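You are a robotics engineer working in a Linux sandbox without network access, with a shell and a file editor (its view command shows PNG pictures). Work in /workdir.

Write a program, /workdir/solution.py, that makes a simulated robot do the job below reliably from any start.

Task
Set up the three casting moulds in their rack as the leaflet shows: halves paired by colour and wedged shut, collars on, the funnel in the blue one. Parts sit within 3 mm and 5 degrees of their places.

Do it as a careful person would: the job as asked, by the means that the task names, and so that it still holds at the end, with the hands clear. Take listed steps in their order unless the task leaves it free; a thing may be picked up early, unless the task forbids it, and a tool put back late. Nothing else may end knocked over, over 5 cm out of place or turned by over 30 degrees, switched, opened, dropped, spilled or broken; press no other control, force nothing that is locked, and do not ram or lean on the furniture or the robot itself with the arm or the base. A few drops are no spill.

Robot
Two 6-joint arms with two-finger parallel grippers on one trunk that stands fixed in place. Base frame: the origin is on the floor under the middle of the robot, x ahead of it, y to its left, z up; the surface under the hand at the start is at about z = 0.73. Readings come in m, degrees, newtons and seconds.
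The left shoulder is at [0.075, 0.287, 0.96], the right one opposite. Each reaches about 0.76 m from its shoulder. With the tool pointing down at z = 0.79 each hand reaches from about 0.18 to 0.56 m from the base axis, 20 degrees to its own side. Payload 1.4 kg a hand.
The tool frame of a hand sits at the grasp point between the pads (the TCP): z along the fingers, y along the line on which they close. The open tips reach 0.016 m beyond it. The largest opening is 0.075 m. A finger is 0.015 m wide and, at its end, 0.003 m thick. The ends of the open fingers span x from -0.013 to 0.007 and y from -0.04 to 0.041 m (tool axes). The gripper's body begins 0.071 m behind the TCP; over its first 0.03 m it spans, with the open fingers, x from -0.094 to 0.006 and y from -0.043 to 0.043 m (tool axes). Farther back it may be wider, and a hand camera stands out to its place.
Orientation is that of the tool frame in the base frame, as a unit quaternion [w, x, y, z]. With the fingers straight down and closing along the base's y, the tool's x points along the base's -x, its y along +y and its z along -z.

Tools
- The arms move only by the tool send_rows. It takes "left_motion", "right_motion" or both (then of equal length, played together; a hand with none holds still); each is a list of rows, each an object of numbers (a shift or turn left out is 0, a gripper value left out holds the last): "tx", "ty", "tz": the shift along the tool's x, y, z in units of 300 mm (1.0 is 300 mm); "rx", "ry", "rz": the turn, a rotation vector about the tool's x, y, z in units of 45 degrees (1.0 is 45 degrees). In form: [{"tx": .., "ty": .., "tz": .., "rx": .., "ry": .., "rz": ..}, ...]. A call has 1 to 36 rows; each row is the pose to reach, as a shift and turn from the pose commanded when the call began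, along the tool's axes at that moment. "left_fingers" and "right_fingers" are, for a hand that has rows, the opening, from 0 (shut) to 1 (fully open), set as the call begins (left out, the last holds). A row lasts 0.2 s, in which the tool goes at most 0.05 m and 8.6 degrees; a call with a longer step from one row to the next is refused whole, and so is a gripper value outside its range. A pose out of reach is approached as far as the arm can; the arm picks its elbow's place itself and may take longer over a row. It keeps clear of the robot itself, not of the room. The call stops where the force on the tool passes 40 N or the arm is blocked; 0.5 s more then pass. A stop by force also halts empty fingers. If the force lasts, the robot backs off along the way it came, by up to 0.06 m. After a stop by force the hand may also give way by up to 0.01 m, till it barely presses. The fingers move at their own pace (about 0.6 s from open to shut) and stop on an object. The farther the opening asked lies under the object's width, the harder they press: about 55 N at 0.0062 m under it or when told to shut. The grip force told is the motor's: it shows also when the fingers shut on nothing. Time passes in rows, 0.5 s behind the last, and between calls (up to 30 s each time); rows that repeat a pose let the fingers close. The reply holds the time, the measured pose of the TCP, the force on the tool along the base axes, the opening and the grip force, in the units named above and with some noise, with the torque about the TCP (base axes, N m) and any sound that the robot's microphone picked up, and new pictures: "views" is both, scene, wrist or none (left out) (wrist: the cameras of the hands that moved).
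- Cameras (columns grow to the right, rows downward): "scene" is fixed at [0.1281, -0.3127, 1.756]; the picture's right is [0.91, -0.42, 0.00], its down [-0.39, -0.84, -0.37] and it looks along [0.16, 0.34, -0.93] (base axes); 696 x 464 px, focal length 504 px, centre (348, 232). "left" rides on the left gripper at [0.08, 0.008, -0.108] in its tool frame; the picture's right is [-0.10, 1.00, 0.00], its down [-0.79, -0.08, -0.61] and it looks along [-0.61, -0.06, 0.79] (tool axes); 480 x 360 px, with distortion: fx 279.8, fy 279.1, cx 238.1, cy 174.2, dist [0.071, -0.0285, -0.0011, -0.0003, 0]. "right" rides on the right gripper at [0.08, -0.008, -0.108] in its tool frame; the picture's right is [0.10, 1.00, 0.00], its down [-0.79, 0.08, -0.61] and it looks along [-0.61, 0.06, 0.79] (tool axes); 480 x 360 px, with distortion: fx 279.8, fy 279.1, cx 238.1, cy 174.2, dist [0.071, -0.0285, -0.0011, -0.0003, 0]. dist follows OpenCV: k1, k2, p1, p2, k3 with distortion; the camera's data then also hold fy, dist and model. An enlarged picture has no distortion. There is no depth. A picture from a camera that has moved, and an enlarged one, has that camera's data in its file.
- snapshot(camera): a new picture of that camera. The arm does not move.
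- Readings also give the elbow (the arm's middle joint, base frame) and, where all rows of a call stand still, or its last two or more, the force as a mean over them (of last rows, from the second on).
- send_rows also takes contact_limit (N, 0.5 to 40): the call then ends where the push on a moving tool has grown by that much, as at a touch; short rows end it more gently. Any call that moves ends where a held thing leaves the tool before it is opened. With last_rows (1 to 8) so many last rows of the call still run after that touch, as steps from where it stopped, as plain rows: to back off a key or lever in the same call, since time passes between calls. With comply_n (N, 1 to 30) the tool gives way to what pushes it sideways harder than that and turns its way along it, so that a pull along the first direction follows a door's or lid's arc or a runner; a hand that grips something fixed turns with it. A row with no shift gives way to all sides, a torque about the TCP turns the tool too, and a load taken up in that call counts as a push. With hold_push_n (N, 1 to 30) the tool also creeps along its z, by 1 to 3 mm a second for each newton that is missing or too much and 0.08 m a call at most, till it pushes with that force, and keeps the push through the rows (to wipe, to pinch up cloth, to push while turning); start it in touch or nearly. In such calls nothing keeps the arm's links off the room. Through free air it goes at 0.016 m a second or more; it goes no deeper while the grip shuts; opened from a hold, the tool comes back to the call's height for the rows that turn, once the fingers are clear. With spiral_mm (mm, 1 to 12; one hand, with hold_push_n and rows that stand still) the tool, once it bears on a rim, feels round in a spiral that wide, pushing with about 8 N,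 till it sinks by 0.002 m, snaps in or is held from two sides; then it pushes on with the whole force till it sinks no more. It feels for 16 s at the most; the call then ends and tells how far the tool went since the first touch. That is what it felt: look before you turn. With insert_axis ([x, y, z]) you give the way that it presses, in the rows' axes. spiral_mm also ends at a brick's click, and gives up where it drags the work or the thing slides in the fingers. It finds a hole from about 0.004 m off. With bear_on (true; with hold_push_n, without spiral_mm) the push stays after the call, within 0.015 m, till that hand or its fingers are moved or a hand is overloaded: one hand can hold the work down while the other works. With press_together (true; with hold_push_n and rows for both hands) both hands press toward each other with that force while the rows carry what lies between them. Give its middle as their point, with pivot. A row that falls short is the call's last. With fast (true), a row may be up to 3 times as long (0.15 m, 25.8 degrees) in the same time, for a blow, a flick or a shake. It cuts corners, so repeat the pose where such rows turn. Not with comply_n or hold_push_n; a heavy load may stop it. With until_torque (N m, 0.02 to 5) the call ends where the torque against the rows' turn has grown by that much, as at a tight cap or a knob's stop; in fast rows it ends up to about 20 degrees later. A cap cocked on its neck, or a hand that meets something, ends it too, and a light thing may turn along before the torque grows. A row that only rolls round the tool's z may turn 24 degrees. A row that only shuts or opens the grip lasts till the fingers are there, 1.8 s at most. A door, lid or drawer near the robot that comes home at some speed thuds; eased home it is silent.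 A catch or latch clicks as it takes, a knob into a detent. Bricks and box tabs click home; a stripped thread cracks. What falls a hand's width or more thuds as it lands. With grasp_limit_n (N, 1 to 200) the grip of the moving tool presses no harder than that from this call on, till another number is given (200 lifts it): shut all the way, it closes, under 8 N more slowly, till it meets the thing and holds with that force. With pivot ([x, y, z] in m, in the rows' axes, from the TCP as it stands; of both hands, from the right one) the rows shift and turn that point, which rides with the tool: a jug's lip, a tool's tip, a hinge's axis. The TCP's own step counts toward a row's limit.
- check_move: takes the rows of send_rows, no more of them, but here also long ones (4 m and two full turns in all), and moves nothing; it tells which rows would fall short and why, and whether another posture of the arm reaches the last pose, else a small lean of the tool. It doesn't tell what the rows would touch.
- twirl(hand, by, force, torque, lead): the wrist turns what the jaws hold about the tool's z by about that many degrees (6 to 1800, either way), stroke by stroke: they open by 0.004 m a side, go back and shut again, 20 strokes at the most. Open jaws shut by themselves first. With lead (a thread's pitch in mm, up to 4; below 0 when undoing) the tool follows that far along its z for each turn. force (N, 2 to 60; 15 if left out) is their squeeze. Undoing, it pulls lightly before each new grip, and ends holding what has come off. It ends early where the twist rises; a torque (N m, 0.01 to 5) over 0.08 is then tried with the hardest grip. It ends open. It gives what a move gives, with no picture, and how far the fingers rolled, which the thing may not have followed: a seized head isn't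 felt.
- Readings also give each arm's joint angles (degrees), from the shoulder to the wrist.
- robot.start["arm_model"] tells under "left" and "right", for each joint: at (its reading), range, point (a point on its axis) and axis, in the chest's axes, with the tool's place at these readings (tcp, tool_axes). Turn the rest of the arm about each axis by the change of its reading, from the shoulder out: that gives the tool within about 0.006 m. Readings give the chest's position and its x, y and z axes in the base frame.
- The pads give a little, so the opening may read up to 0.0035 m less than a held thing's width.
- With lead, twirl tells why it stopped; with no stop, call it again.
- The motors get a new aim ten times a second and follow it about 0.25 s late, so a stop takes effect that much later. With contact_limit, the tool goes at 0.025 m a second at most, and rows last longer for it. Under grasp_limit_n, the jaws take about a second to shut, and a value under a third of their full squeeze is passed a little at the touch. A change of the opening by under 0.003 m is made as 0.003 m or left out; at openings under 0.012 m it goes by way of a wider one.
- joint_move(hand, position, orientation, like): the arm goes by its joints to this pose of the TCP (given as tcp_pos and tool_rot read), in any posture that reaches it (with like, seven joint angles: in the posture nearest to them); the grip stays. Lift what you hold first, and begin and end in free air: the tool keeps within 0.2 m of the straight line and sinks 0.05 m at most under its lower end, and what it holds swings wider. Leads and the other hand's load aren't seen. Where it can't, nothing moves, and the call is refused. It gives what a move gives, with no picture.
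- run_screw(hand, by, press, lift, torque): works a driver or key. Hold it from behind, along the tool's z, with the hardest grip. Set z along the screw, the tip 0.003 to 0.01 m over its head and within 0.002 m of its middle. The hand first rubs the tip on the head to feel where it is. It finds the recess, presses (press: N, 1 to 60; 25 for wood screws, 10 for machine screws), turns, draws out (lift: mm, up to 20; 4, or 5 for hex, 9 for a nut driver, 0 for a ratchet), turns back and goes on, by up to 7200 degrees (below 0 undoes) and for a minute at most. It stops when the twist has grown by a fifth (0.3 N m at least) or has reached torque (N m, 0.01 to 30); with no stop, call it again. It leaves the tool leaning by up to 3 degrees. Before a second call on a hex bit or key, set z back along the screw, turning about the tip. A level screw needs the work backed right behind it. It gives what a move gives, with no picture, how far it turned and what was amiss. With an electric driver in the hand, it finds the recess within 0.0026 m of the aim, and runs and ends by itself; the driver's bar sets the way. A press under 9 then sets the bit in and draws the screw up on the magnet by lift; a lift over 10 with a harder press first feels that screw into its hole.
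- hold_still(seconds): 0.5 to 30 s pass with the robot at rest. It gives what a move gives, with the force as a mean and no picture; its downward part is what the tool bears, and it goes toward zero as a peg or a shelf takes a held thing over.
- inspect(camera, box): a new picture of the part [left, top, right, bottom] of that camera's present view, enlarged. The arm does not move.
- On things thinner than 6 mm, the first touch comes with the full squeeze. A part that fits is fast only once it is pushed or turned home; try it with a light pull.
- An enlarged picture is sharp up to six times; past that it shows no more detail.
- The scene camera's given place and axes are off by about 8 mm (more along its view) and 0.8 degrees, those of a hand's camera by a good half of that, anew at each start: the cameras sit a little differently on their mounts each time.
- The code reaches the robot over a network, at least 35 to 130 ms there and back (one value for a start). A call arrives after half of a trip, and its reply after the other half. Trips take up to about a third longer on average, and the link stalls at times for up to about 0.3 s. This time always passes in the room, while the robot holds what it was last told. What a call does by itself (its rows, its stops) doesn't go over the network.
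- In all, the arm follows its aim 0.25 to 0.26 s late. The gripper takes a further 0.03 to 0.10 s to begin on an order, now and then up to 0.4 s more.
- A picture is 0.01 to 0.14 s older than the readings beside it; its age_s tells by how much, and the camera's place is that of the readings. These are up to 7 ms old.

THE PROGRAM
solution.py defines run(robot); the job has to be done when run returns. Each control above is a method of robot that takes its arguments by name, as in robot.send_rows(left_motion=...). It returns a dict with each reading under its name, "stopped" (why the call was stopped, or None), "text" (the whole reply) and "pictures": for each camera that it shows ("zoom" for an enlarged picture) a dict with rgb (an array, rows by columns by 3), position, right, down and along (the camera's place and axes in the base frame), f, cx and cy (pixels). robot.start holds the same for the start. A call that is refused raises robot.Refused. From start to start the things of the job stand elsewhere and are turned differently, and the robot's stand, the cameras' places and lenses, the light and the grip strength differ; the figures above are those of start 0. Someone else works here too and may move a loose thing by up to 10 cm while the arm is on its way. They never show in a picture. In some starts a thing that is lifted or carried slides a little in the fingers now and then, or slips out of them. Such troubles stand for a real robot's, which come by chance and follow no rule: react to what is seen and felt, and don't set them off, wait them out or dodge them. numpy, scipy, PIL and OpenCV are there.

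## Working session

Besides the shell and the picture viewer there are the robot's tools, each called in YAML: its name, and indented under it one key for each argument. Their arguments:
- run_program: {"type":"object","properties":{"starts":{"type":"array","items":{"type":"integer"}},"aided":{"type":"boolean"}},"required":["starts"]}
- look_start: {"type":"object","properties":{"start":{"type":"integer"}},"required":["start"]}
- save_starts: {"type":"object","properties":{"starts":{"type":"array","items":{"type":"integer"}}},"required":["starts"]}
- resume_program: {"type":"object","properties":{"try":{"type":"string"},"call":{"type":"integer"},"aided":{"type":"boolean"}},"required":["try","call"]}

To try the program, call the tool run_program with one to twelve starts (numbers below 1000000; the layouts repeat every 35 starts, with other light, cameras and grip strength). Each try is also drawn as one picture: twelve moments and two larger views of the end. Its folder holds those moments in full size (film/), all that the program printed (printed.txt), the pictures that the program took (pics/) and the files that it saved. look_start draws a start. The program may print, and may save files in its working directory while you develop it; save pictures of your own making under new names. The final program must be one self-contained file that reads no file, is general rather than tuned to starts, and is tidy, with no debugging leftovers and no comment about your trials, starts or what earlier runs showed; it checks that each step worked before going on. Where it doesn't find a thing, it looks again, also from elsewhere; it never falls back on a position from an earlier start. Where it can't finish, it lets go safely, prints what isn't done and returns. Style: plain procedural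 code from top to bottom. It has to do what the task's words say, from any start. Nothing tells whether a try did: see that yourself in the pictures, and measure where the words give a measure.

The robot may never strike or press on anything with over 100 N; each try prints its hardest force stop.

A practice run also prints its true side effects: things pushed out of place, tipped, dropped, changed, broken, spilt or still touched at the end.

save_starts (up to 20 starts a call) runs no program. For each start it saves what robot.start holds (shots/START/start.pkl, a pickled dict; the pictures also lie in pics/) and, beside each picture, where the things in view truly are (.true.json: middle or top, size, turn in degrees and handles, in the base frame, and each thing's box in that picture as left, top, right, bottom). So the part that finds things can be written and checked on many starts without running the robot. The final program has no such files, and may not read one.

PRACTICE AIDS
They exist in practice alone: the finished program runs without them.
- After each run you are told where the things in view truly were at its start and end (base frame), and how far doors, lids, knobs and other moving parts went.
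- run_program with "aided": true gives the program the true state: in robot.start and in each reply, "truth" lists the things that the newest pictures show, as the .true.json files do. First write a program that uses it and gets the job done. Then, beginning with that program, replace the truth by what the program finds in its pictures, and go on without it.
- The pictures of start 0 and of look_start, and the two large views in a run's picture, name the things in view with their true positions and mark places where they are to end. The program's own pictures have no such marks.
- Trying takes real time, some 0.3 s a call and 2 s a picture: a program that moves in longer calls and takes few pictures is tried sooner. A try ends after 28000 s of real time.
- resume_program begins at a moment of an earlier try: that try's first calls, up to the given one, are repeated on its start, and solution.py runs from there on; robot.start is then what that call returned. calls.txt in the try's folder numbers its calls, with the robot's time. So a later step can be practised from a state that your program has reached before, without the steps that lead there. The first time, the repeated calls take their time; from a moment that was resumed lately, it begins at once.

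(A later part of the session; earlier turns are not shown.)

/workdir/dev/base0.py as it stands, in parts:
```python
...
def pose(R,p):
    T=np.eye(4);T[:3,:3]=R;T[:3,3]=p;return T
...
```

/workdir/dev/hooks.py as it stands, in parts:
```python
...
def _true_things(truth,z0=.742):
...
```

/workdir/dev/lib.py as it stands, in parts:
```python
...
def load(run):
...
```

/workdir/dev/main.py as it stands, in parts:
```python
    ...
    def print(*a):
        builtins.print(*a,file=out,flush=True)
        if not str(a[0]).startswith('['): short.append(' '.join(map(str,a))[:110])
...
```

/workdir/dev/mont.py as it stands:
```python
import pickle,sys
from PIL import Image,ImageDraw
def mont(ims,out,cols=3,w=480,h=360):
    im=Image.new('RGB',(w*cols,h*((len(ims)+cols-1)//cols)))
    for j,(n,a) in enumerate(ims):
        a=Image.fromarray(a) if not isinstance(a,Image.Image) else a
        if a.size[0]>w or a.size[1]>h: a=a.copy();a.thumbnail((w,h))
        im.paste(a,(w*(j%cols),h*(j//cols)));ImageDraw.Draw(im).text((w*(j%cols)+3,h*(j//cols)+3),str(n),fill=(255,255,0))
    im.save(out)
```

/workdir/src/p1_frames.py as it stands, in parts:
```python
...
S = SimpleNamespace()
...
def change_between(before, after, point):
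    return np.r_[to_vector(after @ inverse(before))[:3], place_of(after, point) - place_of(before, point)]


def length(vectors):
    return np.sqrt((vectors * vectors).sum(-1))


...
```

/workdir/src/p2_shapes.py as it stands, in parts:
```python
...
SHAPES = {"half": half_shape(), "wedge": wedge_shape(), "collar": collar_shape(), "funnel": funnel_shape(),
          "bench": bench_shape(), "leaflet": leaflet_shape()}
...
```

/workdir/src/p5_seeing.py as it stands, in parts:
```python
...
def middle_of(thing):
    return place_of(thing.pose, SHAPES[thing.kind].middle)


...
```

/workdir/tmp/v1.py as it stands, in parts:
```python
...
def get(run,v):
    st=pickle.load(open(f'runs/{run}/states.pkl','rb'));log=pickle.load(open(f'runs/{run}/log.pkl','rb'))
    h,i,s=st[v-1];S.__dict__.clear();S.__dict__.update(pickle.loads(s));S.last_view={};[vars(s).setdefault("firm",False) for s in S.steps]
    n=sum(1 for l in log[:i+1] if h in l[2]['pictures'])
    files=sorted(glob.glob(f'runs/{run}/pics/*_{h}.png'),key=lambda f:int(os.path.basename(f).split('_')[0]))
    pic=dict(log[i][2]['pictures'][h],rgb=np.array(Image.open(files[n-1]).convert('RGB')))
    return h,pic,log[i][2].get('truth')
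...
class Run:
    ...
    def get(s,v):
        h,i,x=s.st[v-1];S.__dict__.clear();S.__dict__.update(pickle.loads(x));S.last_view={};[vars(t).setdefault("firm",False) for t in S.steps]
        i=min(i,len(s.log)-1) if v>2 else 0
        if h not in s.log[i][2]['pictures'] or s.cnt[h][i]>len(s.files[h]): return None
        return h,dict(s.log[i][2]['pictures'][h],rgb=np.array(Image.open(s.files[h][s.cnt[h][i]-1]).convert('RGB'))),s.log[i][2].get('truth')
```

```bash
cd /workdir && cat src/p7_handling.py; cat dev/hooks.py dev/main.py tmp/ed.py
```

```text
# ---------------------------------------------------------------- picking and placing

def is_seen(part, view):
    return part.seen_in == view.number and any(part is other for other in S.parts)


def same_turn(part, pose, like):
    """A round part may be taken as turned any way about its axis: the way nearest to like."""
    if not SHAPES[part.kind].axial:
        return pose
    return pose @ turn("z", heading(inverse(pose) @ like))


def posture_for(hand, tool):
    q = joints_for(hand, tool)
    if joint_room(as_read(hand, q)) < 0.5:
        raise Trouble(f"the {hand} arm does not reach there")
    return q


def settle_at(hand, tool, back):
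    """Brings the tool to a pose close by.  The joints stick, so it first draws back and then takes a run at it."""
    goal, now = posture_for(hand, tool), joints_now(hand)
    away = posture_for(hand, back @ tool) - goal
    away = np.where(abs(away) > 0.8, away, np.where(abs(away) > 0.25, np.sign(away), np.sign(now - goal)) * 0.8)
    away[abs(now - goal) + abs(posture_for(hand, back @ tool) - goal) < 0.08] = 0
    send(hand, [aim_for(hand, goal + away, now)] * 2 + [aim_for(hand, goal, goal + away)] * 2, 0.008)
    _note("settle", hand, tool)  # dbg
    expect_at(hand, tool)
    S.trim[hand] += 0.4 * np.clip(goal - joints_now(hand), -0.6, 0.6)


def pick(move):
    """Closes in on a part, looking again on the way, and lifts it.  False if it is no longer where it was."""
    part, hand = move.part, move.hand
    planned = S.bench.pose @ move.start
    part.penalties[max(0, move.number - 1):move.number + 2] += 0.5
    travel(hand, posture_for(hand, planned @ move.grasp @ shift(z=-STANDOFF)), move.width + PLAY_ROOM)
    for back in (0.035, 0.0):
        view = look(hand)
        if not any(part is other for other in S.parts) or part.misses:
            part.eyes = part.eyes[:1]
            return False
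        pose = same_turn(part, part.fit.pose if is_seen(part, view) else part.pose, planned)
        change = change_between(planned, pose, SHAPES[part.kind].middle)
        tool = pose @ move.grasp
        gap = arm_gaps(hand, posture_for(hand, tool), move.width + PLAY_ROOM, obstacles(part))
        _pick(move, back, is_seen(part, view), change, gap)  # dbg
        if length(change[3:]) > 0.015 or length(change[:3]) > 0.2 or gap < -0.003:
            return False
        glide(hand, tool @ shift(z=-back), 0.012)
        expect_at(hand, tool @ shift(z=-back))
    set_fingers(hand, 0, grasp_limit_n=SQUEEZE[part.kind])
    send(hand, [S.aim[hand]] * 3)
    _gripped(move)  # dbg
    if abs(S.opening[hand] + 0.001 - move.width) > 0.005:
        raise Trouble(f"the fingers did not close on the {part.kind} as planned")
    part.hand, part.width, part.grip, S.held = hand, S.opening[hand], inverse(move.grasp), part
    glide(hand, shift(z=0.1) @ tool_now(hand))
    check_hold(hand)
    return True


def check_hold(hand):
    """Looks at the held part; it is a Trouble if it has slipped out."""
    if S.opening[hand] < S.held.width - 0.006:
        raise Trouble(f"the {S.held.kind} slipped from the fingers")
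    return look(hand)


def seat_in_view(view, step, end):
    """Where the held part has to go, as it appears in a view: parts follow the ones that they sit on."""
    bench = S.bench.pose if view.bench is None else view.bench
    seat = bench @ end

    def appears(name):
        part = step_of(name, step.colour).part
        return part.fit.pose if is_seen(part, view) and part.fit.weakest > 0.3 else bench @ on_bench(part.pose)

    if step is None or step.name == "back half":
        return seat
    if step.name == "front half":
        side = (inverse(bench) @ appears("back half"))[1, 3] - end[1, 3]
        return bench @ shift(0, np.clip(0.5 * side, -0.0006, 0.0006)) @ end
    if step.name == "wedge":
        face = place_of(inverse(bench) @ appears("front half"), (-0.014, 0, 0.07))[0]
        return bench @ shift(max(face - 0.0025, (face - 0.0285) / 2) - end[0, 3]) @ end
    hole = place_of(appears("collar"), (0, 0, 0.026)) if step.name == "funnel" else \
        np.mean([place_of(appears(name), (0.014, 0, 0.085)) for name in ("back half", "front half")], 0)
    return shift(*(hole - seat[:3, 3])[:2]) @ seat


def error_to(part, pose):
    """How far the held part is from a pose: its turn in degrees, and the shift of its origin along the bench's axes."""
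    change = change_between(part.pose, same_turn(part, pose, part.pose), (0, 0, 0))
    return np.degrees(length(change[:3])), change[3:] @ S.bench.pose[:3, :3]


def tool_for(part, pose, like):
    return same_turn(part, pose, like) @ inverse(part.grip)


def along_bench(x, z):
    return shift(*S.bench.pose[:3, 0] * x + (0, 0, z))


# For each kind of seat: the level of its mouth, the play allowed there in x and y, and the offset in x there and above.
SEATS = {"back half": (RIB_Z, 0.0018, 0.0007, -0.003, -0.006), "front half": (RIB_Z, 0.0012, 0.0007, -0.005, -0.0085),
         "wedge": (0.062, 0.0012, 0.001, 0, -0.008), "collar": (MOULD_Z, 0.0007, 0.0007, 0, 0), "funnel": (0.123, 0.001, 0.001, 0, 0),
         "holder": (0.024, 0.0015, 0.0015, 0, 0), "board": (0.004, 0.004, 0.004, 0, 0)}


def find_seat(move, step):
    return seat_in_view(check_hold(move.hand), step, move.end)


def line_up(move, step, seat, hover, play):
    """Brings the held part to a point over its seat, correcting until the picture shows it there."""
    part, hand = move.part, move.hand
    for attempt in range(6):
        settle_at(hand, tool_for(part, hover @ seat, S.bench.pose @ move.end), shift(z=0.006))
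        seat = find_seat(move, step)
        angle, error = error_to(part, hover @ seat)
        _lined(step, angle, *error)  # dbg
        if (abs(error[:2]) < np.array(play) * (1 + 0.2 * attempt)).all() and angle < 2.5:
            break
    return seat


def seat_name(move, step):
    stands = move.end[2, 2] > 0.99
    return step.name if step else "holder" if stands and move.part.kind in ("wedge", "funnel") else "board"


def lower_into_seat(move, step):
    """Lines the held part up over its seat and lowers it; where it catches, lifts it and tries again."""
    part, hand, like = move.part, move.hand, S.bench.pose @ move.end
    mouth, *play, offset, wide = SEATS[seat_name(move, step)]
    bottom = transform(move.end, SHAPES[part.kind].corners)[:, 2].min()
    height, top = mouth + 0.006 - bottom, max(mouth + 0.04, MOULD_Z + 0.015) - bottom
    travel(hand, posture_for(hand, tool_for(part, along_bench(wide, top) @ like, like)))
    seat = find_seat(move, step)
    if part.kind == "wedge" and step:
        drop = [z for z in np.arange(-0.009, 0.02, 0.002) if room_at(move, shift(z=z) @ seat) > 0.002]
        move.end, height = shift(z=min(drop, default=0)) @ move.end, height - min(drop, default=0)
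        seat = shift(z=min(drop, default=0)) @ seat
    if room_at(move, seat) < -0.002:
        raise Trouble(f"the {part.kind} sits badly in the fingers")
    for level in [level for level in (top - 0.01, height + 0.012) if height < level < top]:
        tool = tool_for(part, along_bench(wide, level) @ seat, like)
        glide(hand, tool, 0.012)
        expect_at(hand, tool)
    for attempt in range(5):
        seat = line_up(move, step, seat, along_bench(offset, height), play)
        stop_short = 0.002 if offset else -0.001
        glide(hand, shift(z=error_to(part, seat)[1][2] + stop_short) @ tool_now(hand), 0.005)
        seat = find_seat(move, step)
        angle, error = error_to(part, seat)
        _lowered(step, angle, *error)  # dbg
        if -error[2] < max(0.004, min(0.006, height - 0.01) + stop_short):
            return seat
        glide(hand, shift(z=0.008) @ tool_now(hand), 0.008)
    raise Trouble(f"the {part.kind} does not go into its seat")


def room_at(move, pose):
    """The room round the hand, shut and opened, when the held part is at a pose."""
    q = posture_for(move.hand, tool_for(move.part, pose, S.bench.pose @ move.end))
    return min(arm_gaps(move.hand, q, move.width + play, obstacles(move.part)) for play in (-0.004, PLAY_ROOM))


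def let_go(hand):
    """Opens the fingers a little and draws the hand back along them."""
    S.held = None
    set_fingers(hand, S.opening[hand] + PLAY_ROOM - 0.002, grasp_limit_n=200)
    glide(hand, tool_now(hand) @ shift(z=-0.04), 0.008)
    back_away(hand, STANDOFF - 0.04)


def doubt(part):
    """Widens the belief about a part that has been touched."""
    angles, shifts = ((6, 3, 3), (0.003, 0.004, 0.007)) if part.kind == "wedge" and part.step else ([3] * 3, [0.003] * 3)
    part.spread, part.misses = np.linalg.inv(belief(angles, shifts, S.bench.pose)), 0


def place(move, step):
    """Sets the held part down.  A half is pushed against the back on its last way down, a wedge is centred."""
    part, hand = move.part, move.hand
    seat = lower_into_seat(move, step)
    if step and part.kind == "half":
        for sink, push in ((0.001, 2), (-0.001, 4)):
            x, _, z = error_to(part, seat)[1]
            glide(hand, along_bench(x, z + sink) @ tool_now(hand), 0.003, push * S.bench.pose[:3, 0])
            _pushed(hand, step, move)  # dbg
    for _ in range(4 if step and part.kind in ("wedge", "funnel") else 0):
        x, y, _ = error_to(part, seat)[1]
        if np.hypot(x * (part.kind == "funnel"), y) < 0.001:
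            break
        glide(hand, shift(*S.bench.pose[:3, :2] @ (x, y)) @ tool_now(hand), 0.003)
        seat = find_seat(move, step)
        _lowered(step, error_to(part, seat)[0], *error_to(part, seat)[1])  # dbg
    relax(hand)
    end = shift(z=0.005) @ step.pose if step and part.kind == "wedge" else move.end
    part.pose = same_turn(part, S.bench.pose @ end, part.pose)
    if step:
        step.part, part.step, step.presses = part, step, 0
    doubt(part)
    let_go(hand)
    look(hand)


def press_wedge(step):
    """Pushes a wedge home with the closed fingertips."""
    wedge = step.part
    leans = turn("z", np.arange(0, 360, 15))[:, None] @ turn("y", np.arange(-30, 31, 10)) @ DOWN @ shift(-0.004, 0, -0.0153)
    leans = leans.reshape(-1, 4, 4)
    tools, options = shift(*place_of(wedge.pose, (-0.0105, 0, 0.07))) @ leans, []
    for hand in SIDE:
        q = joints_for(hand, shift(z=np.array([-0.008, 0.03, 0.08]))[:, None, None] @ tools[None])[:, 0]
        room = joint_room(as_read(hand, q)).min(0)
        gaps = arm_gaps(hand, np.nan_to_num(q), 0.0, obstacles(wedge)).min(0)
        costs = ramp(room, 14, 2) + 3 * ramp(gaps, 0.006, 0) - 4 * tools[:, 2, 2] ** 2 + 0.002 * joint_distance(q[2], joints_now(hand))
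        options += [(costs[i], hand, leans[i]) for i in np.flatnonzero((room > 2) & (gaps > 0.001))]
    if not options:
        raise Trouble("no way to press the wedge")
    _, hand, lean = min(options, key=lambda option: option[0])
    travel(hand, posture_for(hand, shift(*place_of(wedge.pose, (-0.0105, 0, 0.15))) @ lean), OPEN)
    view = look(hand)
    spot = place_of(wedge.fit.pose if is_seen(wedge, view) else wedge.pose, (-0.0105, 0, 0.07))
    set_fingers(hand, 0)
    glide(hand, shift(*spot + (0, 0, 0.02)) @ lean)
    settle_at(hand, shift(*spot + (0, 0, 0.012)) @ lean, shift(z=0.006))
    for push in (4, 8, 14, 20):
        spot[2] = min(spot[2], place_of(tool_now(hand), (0.004, 0, 0.0153))[2])
        glide(hand, shift(*spot - (0, 0, 0.001)) @ lean, 0.004, (0, 0, -push))
        _pressed(hand, spot, push)  # dbg
    step.presses += 1
    wedge.pose = S.bench.pose @ shift(0, on_bench(wedge.pose)[1, 3] - step.pose[1, 3]) @ step.pose
    for name in ("back half", "front half", "wedge"):
        doubt(step_of(name, step.colour).part)
    relax(hand)
    glide(hand, shift(*spot + (0, 0, 0.02)) @ lean, 0.008)
    glide(hand, shift(*spot + (0, 0, 0.08)) @ lean)
    set_fingers(hand, OPEN)
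    look(hand)


# ---------------------------------------------------------------- checking and mending

# How far a part may be off its place: in x, y and z, and in degrees.
LIMITS = {"back half": (0.004, 0.003, 0.004, 6), "front half": (0.004, 0.003, 0.004, 6), "loose wedge": (0.008, 0.0022, 0.04, 6),
          "wedge": (0.0035, 0.0027, 0.004, 4.5), "collar": (0.003, 0.003, 0.003, 4.5), "funnel": (0.0025, 0.0025, 0.0035, 4.5)}


def misplacement(step):
    """A placed part's errors and their uncertainties, as shares of its limits."""
    part = step.part
    change = change_between(step.pose, same_turn(part, on_bench(part.pose), step.pose), SHAPES[part.kind].middle)
    axes = np.kron(np.eye(2), S.bench.pose[:3, :3])
    unsure = np.sqrt(np.diag(axes.T @ part.spread @ axes)) * (1, 1, not SHAPES[part.kind].axial, 1, 1, 1)
    *shifts, angle = LIMITS["loose wedge" if part.kind == "wedge" and not step.presses else step.name]
    limits = np.r_[[np.radians(angle)] * 3, shifts] * (1 + 0.1 * step.redone)
    return abs(change) / limits, unsure / limits


def check_step(step):
    """Looks at a placed part until it is clear whether it sits in its place; None if it does not show at all."""
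    for looks in range(5):
        if looks:
            look_at_part(step.part)
        error, unsure = misplacement(step)
        _done(step, error, unsure)  # dbg
        if not step.part.misses and ((error + 1.3 * unsure).max() < 1 or (error - 2 * unsure).max() > 1 and looks):
            break
    return error.max() < 1 if unsure.max() < 0.7 and step.part.misses < 3 else None


def take_back(step, verdict):
    """Makes a misplaced part a loose one again; False if there is no way to do better."""
    part = step.part
    if verdict is not None and (step.redone == 4 or not np.isfinite(plan_move(part, goal_of(step), 0.0).cost)):
        return False
    step.part, part.step, step.redone, S.upset = None, None, step.redone + 1, True
    if verdict is None:
        forget(part)
    return True


def put_aside(part):
    """Puts the held part down at a free place, if need be just as it sits in the fingers."""
    hand, goal = part.hand, any_wayside(part)
    grasp = SimpleNamespace(tools=inverse(part.grip)[None], widths=np.array([part.width]))
    hanging = turn("z", np.arange(0, 360, 30)) @ DOWN @ part.grip
    hanging = shift(z=-transform(hanging[0], SHAPES[part.kind].corners)[:, 2].min()) @ hanging
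    poses = np.concatenate([S.bench.pose @ shift(*spot) @ hanging for spot in free_spots(part)[:5]])
    places = [goal, SimpleNamespace(poses=poses, costs=5 + S.random.rand(len(poses)))]
    costs, numbers = best_access(grasp, places, obstacles(part), 0.001, [hand])
    if not np.isfinite(costs).any():
        raise Trouble(f"no free place for the {part.kind}")
    end = places[costs.argmin()].poses[numbers[costs.argmin(), 0]]
    place(SimpleNamespace(part=part, hand=hand, width=part.width, end=on_bench(end)), None)


def doubt_steps():
    for step in S.steps:
        if step.part and not step.firm:
            step.done = False
            doubt(step.part)


def free_hands():
    """After a trouble: puts down what is still held and takes the hands out of the things."""
    for attempt in range(5):
        try:
            take_readings(S.robot.hold_still(seconds=1.0))
            if S.held and (S.opening[S.held.hand] < 0.004 or attempt == 4):
                forget(S.held)
                S.held, S.upset = None, True
            for hand in SIDE:
                near = obstacles(held_by(hand)) + [moved_solid(S.bench.pose, LOOSE_ZONE)]
                if held_by(hand):
                    if ball_gaps(transform(S.held.pose, outer_points(S.held.kind)), 0.0, near) < 0.01:
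                        glide(hand, shift(z=0.05) @ tool_now(hand), 0.01)
                    look(hand)
                    put_aside(S.held)
                elif attempt == 4 or arm_gaps(hand, joints_now(hand), S.opening[hand], near) < 0.005:
                    let_go(hand)
            return
        except Trouble as trouble:
            print(trouble)


# ---------------------------------------------------------------- the job

def title(step):
    return f"{step.name} of the {COLOUR_NAMES[step.colour]} mould"


def start_state(robot):
    S.__dict__.update(robot=robot, random=np.random.RandomState(0), table=0.73, read={}, play={}, opening={},
                      offset={hand: np.zeros(6) for hand in SIDE}, mount={hand: camera_mount(hand) for hand in SIDE},
                      mount_support=dict.fromkeys(SIDE, 0.0), aim_known=dict.fromkeys(SIDE, False), finger_mask={}, last_view={},
                      trim={hand: np.zeros(6) for hand in SIDE},
                      views=0, upset=False, sightings=[], bench=None, leaflet=None, held=None, parts=[],
                      interest=np.where(ON_BOARD, 1.0, 0.3), steps=leaflet_steps())
    take_readings(robot.start)
    S.aim = dict(S.read)


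def next_step():
    """The first step that is open, leaving out a mould on which an earlier step has failed for good."""
    failed = [step.colour for step in S.steps if not step.done and step.tries > 12]
    return next((step for step in S.steps if not step.done and step.colour not in failed), None)


def work_on(step):
    """One go at a step: brings its part there if need be, and checks it."""
    if step.part is None:
        step.tries += 1
        survey(COUNTS, 8)
        if not candidates(step):
            survey([step.kind], 16)
        move = choose_move(step)
        _move(step, move)  # dbg
        if not pick(move):
            return back_away(move.hand, 0.06)
        place(move, step if move.final else None)
        if not move.final:
            return
    verdict = check_step(step)
    while step.kind == "wedge" and step.presses < 3 and (verdict if not step.presses else verdict is not None and stands_high(step)):
        press_wedge(step)
        verdict = check_step(step)
    if not verdict:
        print(f"{title(step)}: not in its place")
        if take_back(step, verdict):
            return
        if step.kind == "wedge" and not step.presses:
            return press_wedge(step)
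    step.done, step.good = True, bool(verdict)
    for name in ("back half", "front half", "wedge") if step.kind == "wedge" else ():
        step_of(name, step.colour).firm = True


def stands_high(step):
    return on_bench(step.part.pose)[2, 3] > step.pose[2, 3] + 0.0028


def run(robot):
    start_state(robot)
    try:
        get_bearings()
        survey(COUNTS, 24)
        _surveyed()  # dbg
        for last_check in (False, True):
            if last_check:
                doubt_steps()
            while step := next_step():
                try:
                    work_on(step)
                except Trouble as trouble:
                    print(f"{title(step)}: {trouble}")
                    step.tries += step.part is not None
                    free_hands()
                    doubt_steps()
        for hand in SIDE:
            travel(hand, PARKED)
    except Trouble as trouble:
        print(trouble)
    undone = [title(step) for step in S.steps if not (step.done and step.good)]
    print("Not done: " + ", ".join(undone) if undone else "All three moulds are set up.")


# ---- development hooks
import pickle as _pickle, time as _time
np.set_printoptions(precision=4,suppress=True,linewidth=200)
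class _Log:
    def __init__(s,robot):
        s.r=robot;s.start=robot.start;s.Refused=robot.Refused;s.log=[];s.truth=robot.start.get('truth');s.note(None,{},robot.start)
    def note(s,name,k,r):
        m={x:v for x,v in r.items() if x not in ('pictures','text')}
        m['pictures']={c:{x:v for x,v in p.items() if x!='rgb'} for c,p in (r.get('pictures') or {}).items()}
        if r.get('truth'): s.truth=r['truth']
        s.log.append((name,{x:v for x,v in k.items() if 'motion' not in x},m,dict(getattr(S,'aim',{}))))
    def __getattr__(s,name):
        def f(**k):
            r=getattr(s.r,name)(**k);s.note(name,k,r)
            if r.get('stopped') or 'out of reach' in r.get('text',''): print('  !!',len(s.log)-1,r.get('stopped'),[l for l in r['text'].split('\n') if 'reach' in l or 'stop' in l])
            return r
        return f
    def save(s): _pickle.dump(s.log,open('log.pkl','wb'))
def _true_things(truth,z0=.742):
    out=[]
    for t in truth:
        n=t['name'];c=np.array(t['centre'],float)
        kind='half' if 'half' in n else 'wedge' if 'wedge' in n else 'collar' if 'collar' in n else 'funnel' if 'funnel' in n else 'bench' if 'rack' in n else 'leaflet' if 'leaflet' in n else None
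        if kind is None: continue
        T=shift(*c)@turn('z',t['yaw']+90)
        T={'half':T@turn('z',180)@shift(-.0015,0,-.0425),'wedge':T@shift(.009,0,-.035),'collar':T@shift(z=-.013),'funnel':T@shift(z=-.03),'bench':T@shift(z=-.035),'leaflet':T@shift(-.095,0,-.133)}[kind]
        col={'b':BLUE,'g':GREEN,'y':YELLOW}[n[0]] if kind=='half' else None
        out.append(SimpleNamespace(kind=kind,pose=T,colour=col,centre=c,tilt=t['tilt'],yaw=t['yaw']))
    return out

def _p(*a): print('[%d v%d]'%(len(S.robot.log)-1,S.views),*a) if hasattr(S,'robot') else None
def _f(v,k=1e3): return '('+' '.join('%.1f'%(x*k) for x in v)+')'
_RES=[]
def _note(kind,hand,tool):
    e=change_between(tool,tool_now(hand),(0,0,0));_RES.append((kind,e,joints_now(hand)-joints_for(hand,tool)))
def _tracked(view,part,fit,seen): pass
def _held(view,fit): S.heldfit=fit
def _pick(move,back,seen,change,gap): _p('  pick',back,'seen %.2f'%move.part.fit.score if seen else 'UNSEEN',_f(change[3:]),'%.1fdeg'%np.degrees(length(change[:3])),'gap %.1f'%(gap*1e3))
def _gripped(move): _p('  grip %.1f of %.1f, %.0fN'%(S.opening[move.hand]*1e3,move.width*1e3,S.reply[move.hand+'_grasp_force']),'res',_f(_RES[-1][1][3:]))
def _lined(step,angle,x,y,z): _p('  lined %.1fdeg'%angle,_f((x,y,z)),'res',_f(_RES[-1][1][3:]),'held %.2f n%d'%(S.heldfit.score,S.heldfit.count),'bench' if S.last_view[S.held.hand].bench is not None else 'NOBENCH')
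def _lowered(step,angle,x,y,z): _p('  lowered %.1fdeg'%angle,_f((x,y,z)),'res',_f(_RES[-1][1][3:]),'F',S.reply[S.held.hand+'_ft_force'],'held %.2f'%S.heldfit.score)
def _pushed(hand,step,move): _p('  pushed res',_f(_RES[-1][1][3:]),'F',S.reply[hand+'_ft_force'])
def _pressed(hand,spot,depth): _p('  pressed',depth,'res',_f(_RES[-1][1][3:]),'F',S.reply[hand+'_ft_force'])
def _move(step,m): _p(step.name,COLOUR_NAMES[step.colour],m.hand,'final' if m.final else 'VIA '+_f(m.end[:3,3]),'cost %.1f'%m.cost,'from',_f(m.start[:3,3]),'w%.0f'%(m.width*1e3),'tilt %.0f>%.0f'%tuple(np.degrees(np.arccos(np.clip(-(p@m.grasp)[2,2],-1,1))) for p in (m.start,m.end)))
def _surveyed(): _p('surveyed',len(S.parts),'parts',[k for k in COUNTS if not is_complete(k)],'leaflet',S.leaflet and S.leaflet.sure,'mount',S.mount_support)

import copy as _copy
_STATES=[];_look=look
def look(hand,picture=None):
    if hasattr(S,'robot'): _STATES.append((hand,len(S.robot.log),_pickle.dumps({k:v for k,v in vars(S).items() if k not in('robot','last_view','finger_mask','reply')})))
    return _look(hand,picture)
def _truth_near(p):
    th=_true_things(S.robot.truth or [])
    if th and not hasattr(S,'B'):
        B=[t for l in S.robot.log for t in _true_things(l[2].get('truth') or []) if t.kind=='bench']
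        if B: S.B=B[0].pose
    c=place_of(on_bench(p.pose),SHAPES[p.kind].middle);th=[t for t in th if t.kind==p.kind]
    if not th: return None
    t=min(th,key=lambda t:length(place_of(inverse(S.B),t.centre)-c));return inverse(S.B)@t.pose,t.tilt
def _done(step,error,unsure):
    p=step.part;e=change_between(step.pose,same_turn(p,on_bench(p.pose),step.pose),SHAPES[p.kind].middle);t=_truth_near(p)
    _p('  CHECK',step.name,COLOUR_NAMES[step.colour][0],_f(e[3:]),_f(e[:3],57.3),'e%.2f u%.2f'%(error.max(),unsure.max()),'s%.2f n%d'%(p.fit.score,p.fit.count) if p.seen_in==S.views else 'UNSEEN m%d'%p.misses,*(('TRUE',_f(change_between(step.pose,t[0],SHAPES[p.kind].middle)[3:]),t[1]) if t else ()))

_run=run
def run(robot):
    import traceback,builtins
    global print
    R=_Log(robot);out=open('dbg.txt','w');short=[]
    def print(*a):
        builtins.print(*a,file=out,flush=True)
        if not str(a[0]).startswith('['): short.append(' '.join(map(str,a))[:110])
    try: _run(R)
    except Exception: print(traceback.format_exc());short.append(traceback.format_exc()[-300:])
    finally:
        R.save();_pickle.dump(_STATES,open('states.pkl','wb'));_pickle.dump(_RES,open('res.pkl','wb'));print('cpu %.0f views %d'%(_time.process_time(),S.views))
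        builtins.print('\n'.join(short[-3:]))
def sub(f,a,b,n=1):
    f='/workdir/src/'+{'1':'p1_frames','2':'p2_shapes','3':'p3_vision','4':'p4_motion','5':'p5_seeing','6':'p6_planning','7':'p7_handling'}[str(f)]+'.py'
    s=open(f).read();assert s.count(a)>=1,(f,a);open(f,'w').write(s.replace(a,b) if n==0 else s.replace(a,b,n))
def fn(f,name,new):
    """replace the top-level function name"""
    import re
    f='/workdir/src/'+{'1':'p1_frames','2':'p2_shapes','3':'p3_vision','4':'p4_motion','5':'p5_seeing','6':'p6_planning','7':'p7_handling'}[str(f)]+'.py'
    s=open(f).read();i=s.index('\ndef '+name+'(')+1;m=re.search(r'\n\n\n(?=\S)',s[i:]);j=i+m.start() if m else len(s.rstrip('\n'))
    open(f,'w').write(s[:i]+new.strip('\n')+s[j:] if new else s[:i]+s[j:].lstrip('\n'))
```

```bash
cd /workdir && cat dev/lib.py; for f in v1 k5 p1 c5 t; do echo "--- $f"; cat tmp/$f.py; done; ls runs | tail -20; ls shots | wc -l
```

```text
import pickle,json,sys,time,glob,os
from PIL import Image,ImageDraw
for _f in sorted(glob.glob('/workdir/src/p*.py')): exec(compile(open(_f).read(),_f,'exec'))
exec(open('/workdir/dev/mont.py').read())
np.set_printoptions(precision=4,suppress=True,linewidth=200)
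def start(s): return pickle.load(open(f'/workdir/shots/{s}/start.pkl','rb'))
def truth_of(s):
    t={}
    for c in ('scene','left','right'):
        for x in json.load(open(f'/workdir/shots/{s%35}/pics/000_{c}.true.json'))['things']: t[(x['name'],tuple(x['centre']))]=x
    return list(t.values())
def pic_pose(p):
    T=shift(*p['position']);T[:3,:3]=Rotation.from_matrix(np.c_[p['right'],p['down'],p['along']]).as_matrix();return T
def overlay(view,items,sc=2,crop=None):
    im=cv2.resize((255*(np.clip(view.smooth,0,255)/255)**.75).astype(np.uint8),None,fx=sc,fy=sc,interpolation=cv2.INTER_CUBIC)
    for k,(form,pose) in enumerate(items):
        for u in edges_in_view(view,form,pose,view.blockers).pixels:
            cv2.circle(im,(int((u[0]+.5)*sc*8-4),int((u[1]+.5)*sc*8-4)),8,[(255,0,255),(0,255,255),(255,0,0)][k%3],-1,cv2.LINE_AA,3)
    if crop: im=im[crop[1]*sc:crop[3]*sc,crop[0]*sc:crop[2]*sc]
    return im
exec(open('/workdir/dev/hooks.py').read())
DATA=['011_start0','011_start10','011_start18','012_start8','012_start16','012_start24','012_start26','012_start60','012_start68']
def load(run):
    log=pickle.load(open(f'/workdir/runs/{run}/log.pkl','rb'));out=[];S.read={};S.play={};S.opening={};S.held=None;prev=None;dirs={h:np.zeros(6) for h in SIDE}
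    files={c:sorted(glob.glob(f'/workdir/runs/{run}/pics/*_{c}.png'),key=lambda f:int(os.path.basename(f).split('_')[0])) for c in ('left','right','scene','zoom')}
    for i,(name,k,m,tag) in enumerate(log):
        if 'left_tcp_pos' in m:
            take_readings(m)
            if prev:
                for h in SIDE: dirs[h]=np.where(abs(S.read[h]-prev[h])>.3,np.sign(S.read[h]-prev[h]),dirs[h])
            prev=dict(S.read)
        for c,p in m['pictures'].items():
            if not files[c]: continue
            f=files[c].pop(0)
            h=c if c in SIDE else k.get('camera') if c=='zoom' else None
            out.append(SimpleNamespace(i=i,cam=c,hand=h,file=f,p=p,q=S.read.get(h),opening=S.opening.get(h),dirs=dirs.get(h),truth=m.get('truth'),tag=tag))
    return out
def picture(o): return dict(o.p,rgb=np.array(Image.open(o.file).convert('RGB')))
def run_truth(run,obs):
    tt={}
    for o in obs:
        for t in o.truth or []: tt[t['name'],tuple(np.round(t['centre'],2))]=t
    return _true_things(tt.values())
def reset():
    S.__dict__.clear();S.read={};S.play={};S.opening={};S.offset={h:np.zeros(6) for h in SIDE};S.mount={h:camera_mount(h) for h in SIDE};S.mount_support={h:0 for h in SIDE};S.sightings=[];S.bench=S.leaflet=S.held=None;S.parts=[];S.table=.73;S.random=np.random.RandomState(0);S.last_view={};S.views=0;S.interest=np.where(ON_BOARD,1.,.3);S.upset=False;S.trim={h:np.zeros(6) for h in SIDE};S.steps=leaflet_steps()
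def at(o): S.read[o.hand]=o.q;S.opening[o.hand]=o.opening;S.play[o.hand]=-PLAY*o.dirs
--- v1
# usage: v1.py run view1 view2 ...   montage of the views with the state after each look drawn in
exec(open('/workdir/dev/lib.py').read())
def get(run,v):
    st=pickle.load(open(f'runs/{run}/states.pkl','rb'));log=pickle.load(open(f'runs/{run}/log.pkl','rb'))
    h,i,s=st[v-1];S.__dict__.clear();S.__dict__.update(pickle.loads(s));S.last_view={};[vars(s).setdefault("firm",False) for s in S.steps]
    n=sum(1 for l in log[:i+1] if h in l[2]['pictures'])
    files=sorted(glob.glob(f'runs/{run}/pics/*_{h}.png'),key=lambda f:int(os.path.basename(f).split('_')[0]))
    pic=dict(log[i][2]['pictures'][h],rgb=np.array(Image.open(files[n-1]).convert('RGB')))
    return h,pic,log[i][2].get('truth')
if __name__=='__main__' and 'v1' in sys.argv[0]:
    run=sys.argv[1];ims=[]
    for v in map(int,sys.argv[2:]):
        h,pic,truth=get(run,v);view=look(h,pic)
        items=[(SHAPES[p.kind],p.fit.pose if p.seen_in==view.number and p is not S.held else p.pose) for p in S.parts]
        ims.append((f'v{v} {h}',overlay(view,items,1)))
    mont(ims,'tmp/a.png',min(3,len(ims)))
class Run:
    def __init__(s,run):
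        s.run=run;s.st=pickle.load(open(f'runs/{run}/states.pkl','rb'));s.log=pickle.load(open(f'runs/{run}/log.pkl','rb'))
        s.files={h:sorted(glob.glob(f'runs/{run}/pics/*_{h}.png'),key=lambda f:int(os.path.basename(f).split('_')[0])) for h in SIDE}
        s.cnt={h:np.cumsum([h in l[2]['pictures'] for l in s.log]) for h in SIDE}
        B=[t for l in s.log for t in _true_things(l[2].get('truth') or []) if t.kind=='bench'];s.B=B[0].pose if B else None
    def get(s,v):
        h,i,x=s.st[v-1];S.__dict__.clear();S.__dict__.update(pickle.loads(x));S.last_view={};[vars(t).setdefault("firm",False) for t in S.steps]
        i=min(i,len(s.log)-1) if v>2 else 0
        if h not in s.log[i][2]['pictures'] or s.cnt[h][i]>len(s.files[h]): return None
        return h,dict(s.log[i][2]['pictures'][h],rgb=np.array(Image.open(s.files[h][s.cnt[h][i]-1]).convert('RGB'))),s.log[i][2].get('truth')
--- k5
# held part: estimate against truth, in the bench frame and in the base frame
exec(open('/workdir/tmp/v1.py').read())
run=sys.argv[1];log=pickle.load(open(f'runs/{run}/log.pkl','rb'))
B=[t for l in log for t in _true_things(l[2].get('truth') or []) if t.kind=='bench'][0].pose
for v in map(int,sys.argv[2:]):
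    h,pic,truth=get(run,v);view=look(h,pic);p=S.held
    if p is None: print(v,'nothing held');continue
    c=middle_of(p);t=min([t for t in _true_things(truth) if t.kind==p.kind],key=lambda t:length(t.centre-c))
    cb=place_of(inverse(S.bench.pose),c);cv=place_of(inverse(view.bench),c) if view.bench is not None else cb
    print(v,h,p.kind,'est',_f(cb),'in view',_f(cv),'true',_f(place_of(inverse(B),t.centre)),'tilt',t.tilt,'%.0f'%np.degrees(np.arccos(p.pose[2,2])),'s%.2f/%.2f n%d'%(S.heldfit.score,S.heldfit.support,S.heldfit.count),'q',joints_now(h).round(0),'off',S.offset[h].round(1),'bz',_f(S.bench.pose[:3,3]-B[:3,3]))
--- p1
exec(open('dev/lib.py').read())
for s in map(int,sys.argv[1:]):
    reset();th=_true_things(truth_of(s));B=[t for t in th if t.kind=='bench']
    S.bench=B[0];L=[t for t in th if t.kind=='leaflet'];S.leaflet=L[0] if L else None
    for t in th:
        if t.kind in COUNTS and t.tilt<5:
            t.step=None;t.penalties=np.zeros(2*len(GRASPS[t.kind].tools));t.eyes=[0,0];t.merits=np.zeros(1);t.checks=0;t.votes={c:100.*(c==t.colour) for c in SLOTS};S.parts.append(t)
    t0=time.time();msg=''
    for step in S.steps:
        for k in range(4):
            try: m=choose_move(step)
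            except Trouble as e: msg+=' '+('none' if 'found' in str(e) else 'FAIL');break
            msg+=' %s%s%.1f'%(m.hand[0].upper() if m.final else m.hand[0],'' if m.final else '>',m.cost)
            m.part.pose=S.bench.pose@m.end
            if m.final:
                if step.kind=='wedge': msg+='(%.0f)'%((m.end[2,3]-step.pose[2,3])*1e3)
                m.part.pose=S.bench.pose@step.pose;m.part.step=step;step.part=m.part;break
    print(s,len(S.parts),msg,'t%.0f'%(time.time()-t0))
--- c5
exec(open('/workdir/tmp/v1.py').read())
ims=[];rs=np.random.RandomState(0);out={}
for run in ['015_start2','016_start0','016_start1','016_start4','016_start6','016_start8','016_start10']:
    R=Run(run);W=[];Bg=[]
    for v in range(26,min(len(R.st),260),3):
        g=R.get(v)
        if not g: continue
        h,pic,truth=g;view=take_view(h,pic);T=_true_things(truth)
        other=outline_mask(view,view.blockers+solids_of([p for p in S.parts if p.kind!='wedge']+([S.leaflet] if S.leaflet else [])),4)
        wm=outline_mask(view,solids_of([p for p in S.parts if p.kind=='wedge']),8)
        board=outline_mask(view,solids_of([S.bench]),0)
        px=view.smooth[board&~other&~wm];Bg.append(px[rs.choice(len(px),min(len(px),1500))]) if len(px) else 0
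        for p in S.parts:
            if p.kind!='wedge': continue
            t=[t for t in T if t.kind=='wedge' and length(place_of(inverse(R.B),t.centre)-place_of(on_bench(p.pose),SHAPES['wedge'].middle))<.007]
            if not t: continue
            f=refit(view,p,p.pose,ARM_ERROR)
            if f.support<.6 or f.count<35: continue
            pts=transform(f.pose,np.c_[rs.uniform(-.006,-.001,400),rs.uniform(-.017,.017,400),rs.uniform(.004,.067,400)])
            pts=pts[~hidden(view.blockers+surroundings(p),pts,view.camera[:3,3])];u=project(view,pts)[0];u=np.rint(u[in_frame(view,u)]).astype(int)
            W.append(view.smooth[u[:,1],u[:,0]])
    out[run]=W,Bg=np.vstack(W),np.vstack(Bg)
    im=np.zeros((240,240,3),np.uint8)
    for k,P in ((0,W),(1,Bg)):
        r,g,b=np.log(P+8).T;H=np.histogram2d(b-g,r-g,[120,120],[[-1,.2],[-.1,1.1]])[0]
        im[...,k]=cv2.resize((255*(H/H.max())**.35).astype(np.uint8),(240,240),interpolation=0)
    for c in (.08,.2): cv2.line(im,(int((c+.8+.1)*200),0),(int((c-.16+.1)*200),239),(90,90,255))
    ims.append((run[4:],im));print(run,len(W),np.percentile(W.max(1),[5,50,95]),np.percentile(Bg.max(1),[5,50,95]))
pickle.dump(out,open('tmp/cols.pkl','wb'));mont(ims,'tmp/a.png',4,240,240)
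--- t
# usage: t.py run [first trouble number] [how many]: the lines that lead up to each trouble
import sys,re
L=[l.rstrip() for l in open(f'/workdir/runs/{sys.argv[1]}/dbg.txt')]
a=int(sys.argv[2]) if len(sys.argv)>2 else 0;n=int(sys.argv[3]) if len(sys.argv)>3 else 2;ctx=int(sys.argv[4]) if len(sys.argv)>4 else 4
T=[i for i,l in enumerate(L) if not l.startswith('[') and not l.startswith('  !!') and not l.startswith('cpu') and not l.startswith('All')]
print('==',sys.argv[1],len(T),'troubles');last=-1
for i in T[a:a+n]:
    mv=max([j for j in range(i) if ' cost ' in L[j]],default=-1)
    for j in sorted({mv,*range(i-ctx,i+1)}):
        if j>last and j>=0: print(L[j][:150]);last=j
011_start0
011_start10
011_start18
012_start16
012_start24
012_start26
012_start60
012_start68
012_start8
013_start0
014_start0
014_start2
015_start0
015_start2
016_start0
016_start1
016_start10
016_start4
016_start6
016_start8
35
```

```bash
cd /workdir && cat > tmp/c6.py <<'E'
import pickle,numpy as np
D=pickle.load(open('tmp/cols.pkl','rb'))
def ab(P): r,g,b=np.log(P+8).T;return r-g,b-g,np.log(P.max(1)+8)
for k,(W,B) in D.items():
    a,b,v=ab(W);c,d,u=ab(B)
    print(k,'W a',np.percentile(a,[5,25,50,95]).round(2),'b',np.percentile(b,[5,50,95]).round(2),'| B a',np.percentile(c,[5,50,95,99]).round(2),'b',np.percentile(d,[5,50,95]).round(2))
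for w in (0,.2,.4,.6,.8):
  for wv in (0,.05,.1):
    s=''
    for k,(W,B) in D.items():
        a,b,v=ab(W);c,d,u=ab(B);f=a+w*b-wv*(v-4.5);g=c+w*d-wv*(u-4.5)
        t=np.percentile(g,97);s+=' %.2f:%2d'%(t,100*(f>t).mean())
    print(w,wv,s)
E
python tmp/c6.py
```

```text
015_start2 W a [0.31 0.38 0.53 0.79] b [-0.61 -0.28 -0.15] | B a [0.14 0.3  0.43 0.52] b [-0.66 -0.38 -0.24]
016_start0 W a [0.28 0.38 0.5  0.77] b [-0.57 -0.29 -0.13] | B a [0.15 0.27 0.41 0.51] b [-0.63 -0.36 -0.25]
016_start1 W a [0.28 0.46 0.57 0.81] b [-0.62 -0.41 -0.12] | B a [0.1  0.24 0.38 0.47] b [-0.65 -0.3  -0.16]
016_start4 W a [0.26 0.41 0.58 0.77] b [-0.5  -0.26 -0.01] | B a [0.12 0.24 0.38 0.45] b [-0.54 -0.23 -0.12]
016_start6 W a [0.31 0.47 0.54 0.75] b [-0.56 -0.32 -0.16] | B a [0.12 0.27 0.45 0.53] b [-0.67 -0.36 -0.22]
016_start8 W a [0.45 0.64 0.7  0.79] b [-0.6  -0.45 -0.23] | B a [0.18 0.24 0.3  0.38] b [-0.38 -0.27 -0.19]
016_start10 W a [0.25 0.37 0.52 0.72] b [-0.62 -0.29 -0.07] | B a [-0.04  0.21  0.35  0.43] b [-0.61 -0.27  0.03]
0 0  0.47:58 0.44:64 0.41:81 0.41:75 0.48:73 0.32:98 0.38:74
0 0.05  0.48:60 0.47:60 0.43:79 0.43:74 0.51:64 0.35:98 0.41:73
0 0.1  0.51:62 0.51:53 0.46:76 0.47:73 0.54:43 0.39:97 0.44:71
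0.2 0  0.34:72 0.34:75 0.30:88 0.32:85 0.36:88 0.25:98 0.28:84
0.2 0.05  0.37:66 0.37:69 0.34:84 0.36:82 0.40:79 0.28:98 0.31:80
0.2 0.1  0.41:64 0.41:61 0.37:80 0.40:78 0.44:64 0.32:98 0.35:76
0.4 0  0.26:83 0.25:88 0.23:93 0.26:89 0.27:94 0.19:99 0.20:94
0.4 0.05  0.30:70 0.29:77 0.26:89 0.30:86 0.31:90 0.22:98 0.24:86
0.4 0.1  0.34:64 0.33:66 0.31:81 0.35:82 0.35:74 0.25:98 0.29:78
0.6 0  0.19:90 0.17:95 0.18:93 0.20:92 0.17:96 0.14:98 0.13:94
0.6 0.05  0.23:78 0.21:87 0.22:89 0.25:89 0.22:93 0.16:99 0.18:92
0.6 0.1  0.27:65 0.25:73 0.26:74 0.29:84 0.26:83 0.19:98 0.23:80
0.8 0  0.11:91 0.09:94 0.12:89 0.14:92 0.08:96 0.09:98 0.07:91
0.8 0.05  0.15:90 0.13:92 0.16:81 0.19:91 0.13:94 0.10:98 0.11:89
0.8 0.1  0.19:76 0.18:83 0.21:62 0.23:88 0.17:88 0.13:98 0.16:83
```

```bash
cd /workdir && for r in 015_start2 016_start4 016_start0 016_start1 016_start6 016_start10; do echo == $r; grep -E "CHECK|not in its" runs/$r/dbg.txt | awk '{ if ($0 ~ /not in its/) {print prev; print $0} prev=$0 }' | cut -c1-140 | head -12; done
```

```text
== 015_start2

funnel of the blue mould: not in its place
== 016_start4
== 016_start0
[592 v217]   CHECK back half y (-1.1 -0.1 0.4) (0.8 0.1 -0.5) e0.28 u0.71 s0.76 n89 TRUE (-1.0 -1.0 -0.5) 0
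back half of the yellow mould: not in its place
== 016_start1
== 016_start6
[303 v99]   CHECK wedge g (-0.6 0.7 0.6) (1.0 0.0 0.1) e0.24 u0.73 s0.79 n48 TRUE (-0.5 0.0 1.0) 0
wedge of the green mould: not in its place
[355 v123]   CHECK back half y (-1.1 0.1 0.5) (-0.3 -0.1 -0.4) e0.28 u0.73 s0.80 n61 TRUE (0.0 1.0 -0.5) 0
back half of the yellow mould: not in its place
[445 v157]   CHECK back half y (-5.5 -1.9 0.7) (-0.7 -0.6 -0.4) e1.24 u0.20 s0.75 n124 TRUE (-6.0 -1.0 -0.5) 0
back half of the yellow mould: not in its place
[712 v250]   CHECK back half g (-0.2 -0.1 0.4) (0.2 -0.3 -0.3) e0.10 u0.71 s0.72 n97 TRUE (0.0 -1.0 -0.5) 0
back half of the green mould: not in its place
== 016_start10
[514 v182]   CHECK wedge g (-0.0 0.1 6.0) (-0.8 0.9 0.3) e0.15 u0.97 UNSEEN m2 TRUE (-0.5 0.0 0.0) 0
wedge of the green mould: not in its place
```

```bash
cd /workdir && cat > tmp/h1.py <<'E'
# collect held views: state + picture + truth
exec(open('/workdir/tmp/v1.py').read())
for run in sys.argv[1:]:
    R=Run(run);line='';last=None
    for v in range(20,len(R.st)+1):
        x=pickle.loads(R.st[v-1][2]);p=x['held']
        if p is None or p.hand!=R.st[v-1][0]:
            if line: print(line);line=''
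            continue
        g=R.get(v)
        if not g: continue
        p=S.held;c=middle_of(p);T=[t for t in _true_things(g[2]) if t.kind==p.kind]
        if not T: continue
        t=min(T,key=lambda t:length(t.centre-c))
        if not line: line='%s v%d %s w%.0f:'%(run[4:],v,p.kind,p.width*1e3)
        line+=' %d/%.0f'%(t.tilt,np.degrees(np.arccos(p.pose[2,2])))
E
python tmp/h1.py 016_start0 016_start1 016_start4 016_start6 2>&1 | awk '{m=0; for(i=5;i<=NF;i++){split($i,a,"/"); d=a[1]-a[2]; if(d<0)d=-d; if(d>m)m=d}; if(m>=4) print; else n++} END{print n, "fine"}' | cut -c1-170
```

```text
start0 v110 wedge w39: 0/1 1/0 1/0 0/0 5/0 1/0 0/0 0/0 1/21 23/0 23/0 24/1 23/0 24/1 23/0 24/1 23/0 24/1 23/0 23/1 24/1 2/24 1/24 1/24 1/24 3/23 5/24 6/24 8/24 13/23 15/2
start0 v170 wedge w39: 2/1 1/0 1/0 1/0 1/1 0/31 17/32 17/18 17/18 18/18 18/18
start0 v224 half w58: 0/1 0/0 39/3 1/1 1/1 0/1
start6 v132 half w58: 0/1 1/0 38/4 1/1 0/1 0/1 1/1
start6 v168 half w58: 0/1 1/0 9/5 1/0 0/0 0/0
start6 v258 half w58: 1/2 0/0 4/5 4/0 2/0 2/2
start6 v276 half w58: 0/1 1/0 2/4 3/0 4/0 4/1 3/1 3/1
start6 v420 half w58: 0/0 1/0 17/7 0/0 0/0 0/0
83 fine
```

```bash
cd /workdir && cat > tmp/h2.py <<'E'
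exec(open('/workdir/tmp/v1.py').read())
n=0
for run in sys.argv[1:]:
    R=Run(run);seq=[]
    def flush():
        global n
        if len(seq)>1:
            g0=seq[0][2];ch=np.array([change_between(g0,g,SHAPES[seq[0][1]].middle) for _,_,g,_ in seq[1:]])
            n+=1
            if abs(ch[:,3:]).max()>.0035 or abs(ch[:,:3]).max()>.1:
                print(run[4:],'v%d'%seq[0][0],seq[0][1],'w%.0f'%(seq[0][3]*1e3),' '.join('%.0f,%.0f/%.0f'%(c[3]*1e3,c[5]*1e3,np.degrees(c[1])) for c in ch[:8]))
        seq.clear()
    for v in range(20,len(R.st)+1):
        x=pickle.loads(R.st[v-1][2]);p=x['held']
        if p is None: flush();continue
        seq.append((v,p.kind,p.grip,p.width))
print(n)
E
python tmp/h2.py 015_start2 016_start0 016_start1 016_start4 016_start6 016_start8 016_start10 2>&1 | cut -c1-170
```

```text
start2 v79 wedge w39 -0,-3/0 -0,-2/0 0,-4/-2 0,-4/-2 0,-4/-2 -1,-3/-1 -1,-3/-1 -1,-3/-1
start2 v93 wedge w39 -0,-2/1 -0,-2/1 0,-4/-1 1,-5/-1
start2 v106 wedge w39 -1,-3/0 -1,-3/0 -1,-5/-1 -1,-4/1
start0 v110 wedge w39 -2,-0/0 -2,-0/0 -1,-2/-1 -1,3/5 -1,-2/0 -1,-2/-1 -2,-2/-1 -12,-12/-22
start0 v170 wedge w39 -0,-1/0 -0,-1/1 -0,-1/1 -1,-1/-0 -17,-11/-31 -15,-11/-32 9,4/18 9,4/18
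start0 v224 half w58 -1,-1/0 -1,-1/0 14,-16/43 14,-16/43 14,-16/43
start0 v260 half w58 1,-2/0 0,-3/0 0,-3/0 0,4/-2 0,4/-2
start1 v191 wedge w39 1,-3/1 2,-4/1 1,-4/-1 1,-4/-1 1,-2/2 1,-3/-1 1,-4/-1 1,-4/-1
start4 v211 collar w37 3,-4/1 3,-4/1 3,-4/1 3,-5/1 3,-5/1 3,-5/1 3,-5/1 3,-6/1
start6 v84 wedge w39 -1,-3/1 -1,-3/1 -0,-4/0 -1,-4/-1
start6 v132 half w58 -2,-1/0 -2,-1/0 11,-18/43 11,-18/44 10,-18/43 10,-18/43
start6 v258 half w58 1,0/2 1,0/2 2,-2/6 4,-3/8 5,-3/10
start6 v267 half w58 -0,-1/0 -0,-1/1 1,-3/4 2,-3/7 2,-3/7
start6 v304 half w58 -0,-1/0 -1,-0/0 0,-2/3 1,-2/4 3,-3/7 3,-3/7
start6 v354 half w58 0,-2/0 -0,-1/1 0,-3/3 1,-3/4 3,-3/7 3,-3/7
start6 v402 half w58 -2,-0/-1 -2,-0/-1 -4,-0/-3 -3,-0/-4 -3,-0/-4
start6 v420 half w58 -1,0/-0 -1,0/-0 -6,-1/-11 -6,-1/-11 -6,-1/-11
start8 v343 wedge w39 -2,-2/1 -2,-2/0 -2,-2/1 -27,-6/-35 -20,1/-21 -20,2/-20 -2,-2/0 -3,-3/-2
start8 v379 wedge w39 -2,-0/-0 -1,-1/0 -1,-1/-0 -1,-1/-0 -2,-1/-1 -2,-1/-2 -12,-2/-18 -12,-5/-20
start8 v402 wedge w39 1,-1/1 1,-1/1 1,-1/1 1,-1/1 1,-2/1 1,-1/2 0,-2/2 -16,-10/-34
start10 v40 half w58 1,-0/0 1,-0/-0 -0,-2/6 0,-2/4 0,-2/4 0,-2/4
start10 v72 half w30 -1,-3/1 -1,-2/1 -5,-11/-11 0,-9/-11 0,-9/-10 0,-9/-10 0,-9/-10 0,-8/-10
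start10 v151 wedge w39 1,-1/1 1,-1/1 1,-4/-0 2,-4/-1
start10 v168 wedge w39 -0,-1/1 -0,-1/1 2,-3/3 1,-2/1 0,-2/1 -14,-4/-19 -0,-2/1 0,-3/1
start10 v213 wedge w39 -1,-4/0 -2,-3/1 -2,-4/-0 -1,-4/0 -1,-4/-1
start10 v235 wedge w39 0,-3/1 -0,-2/2 -0,-2/3 0,-3/1 -0,-4/-1 0,-4/-1 0,-5/-1 -0,-5/-1
start10 v311 wedge w39 -1,-2/0 -1,-3/1 -1,-3/1 -1,-3/0 -2,-4/-1
start10 v374 wedge w39 1,-2/1 1,-2/2 -11,-5/-22 -11,-5/-22 -11,-5/-22 -11,-5/-22
start10 v463 funnel w56 -4,-1/-0 -4,-1/-0 -4,-1/-0
148
```

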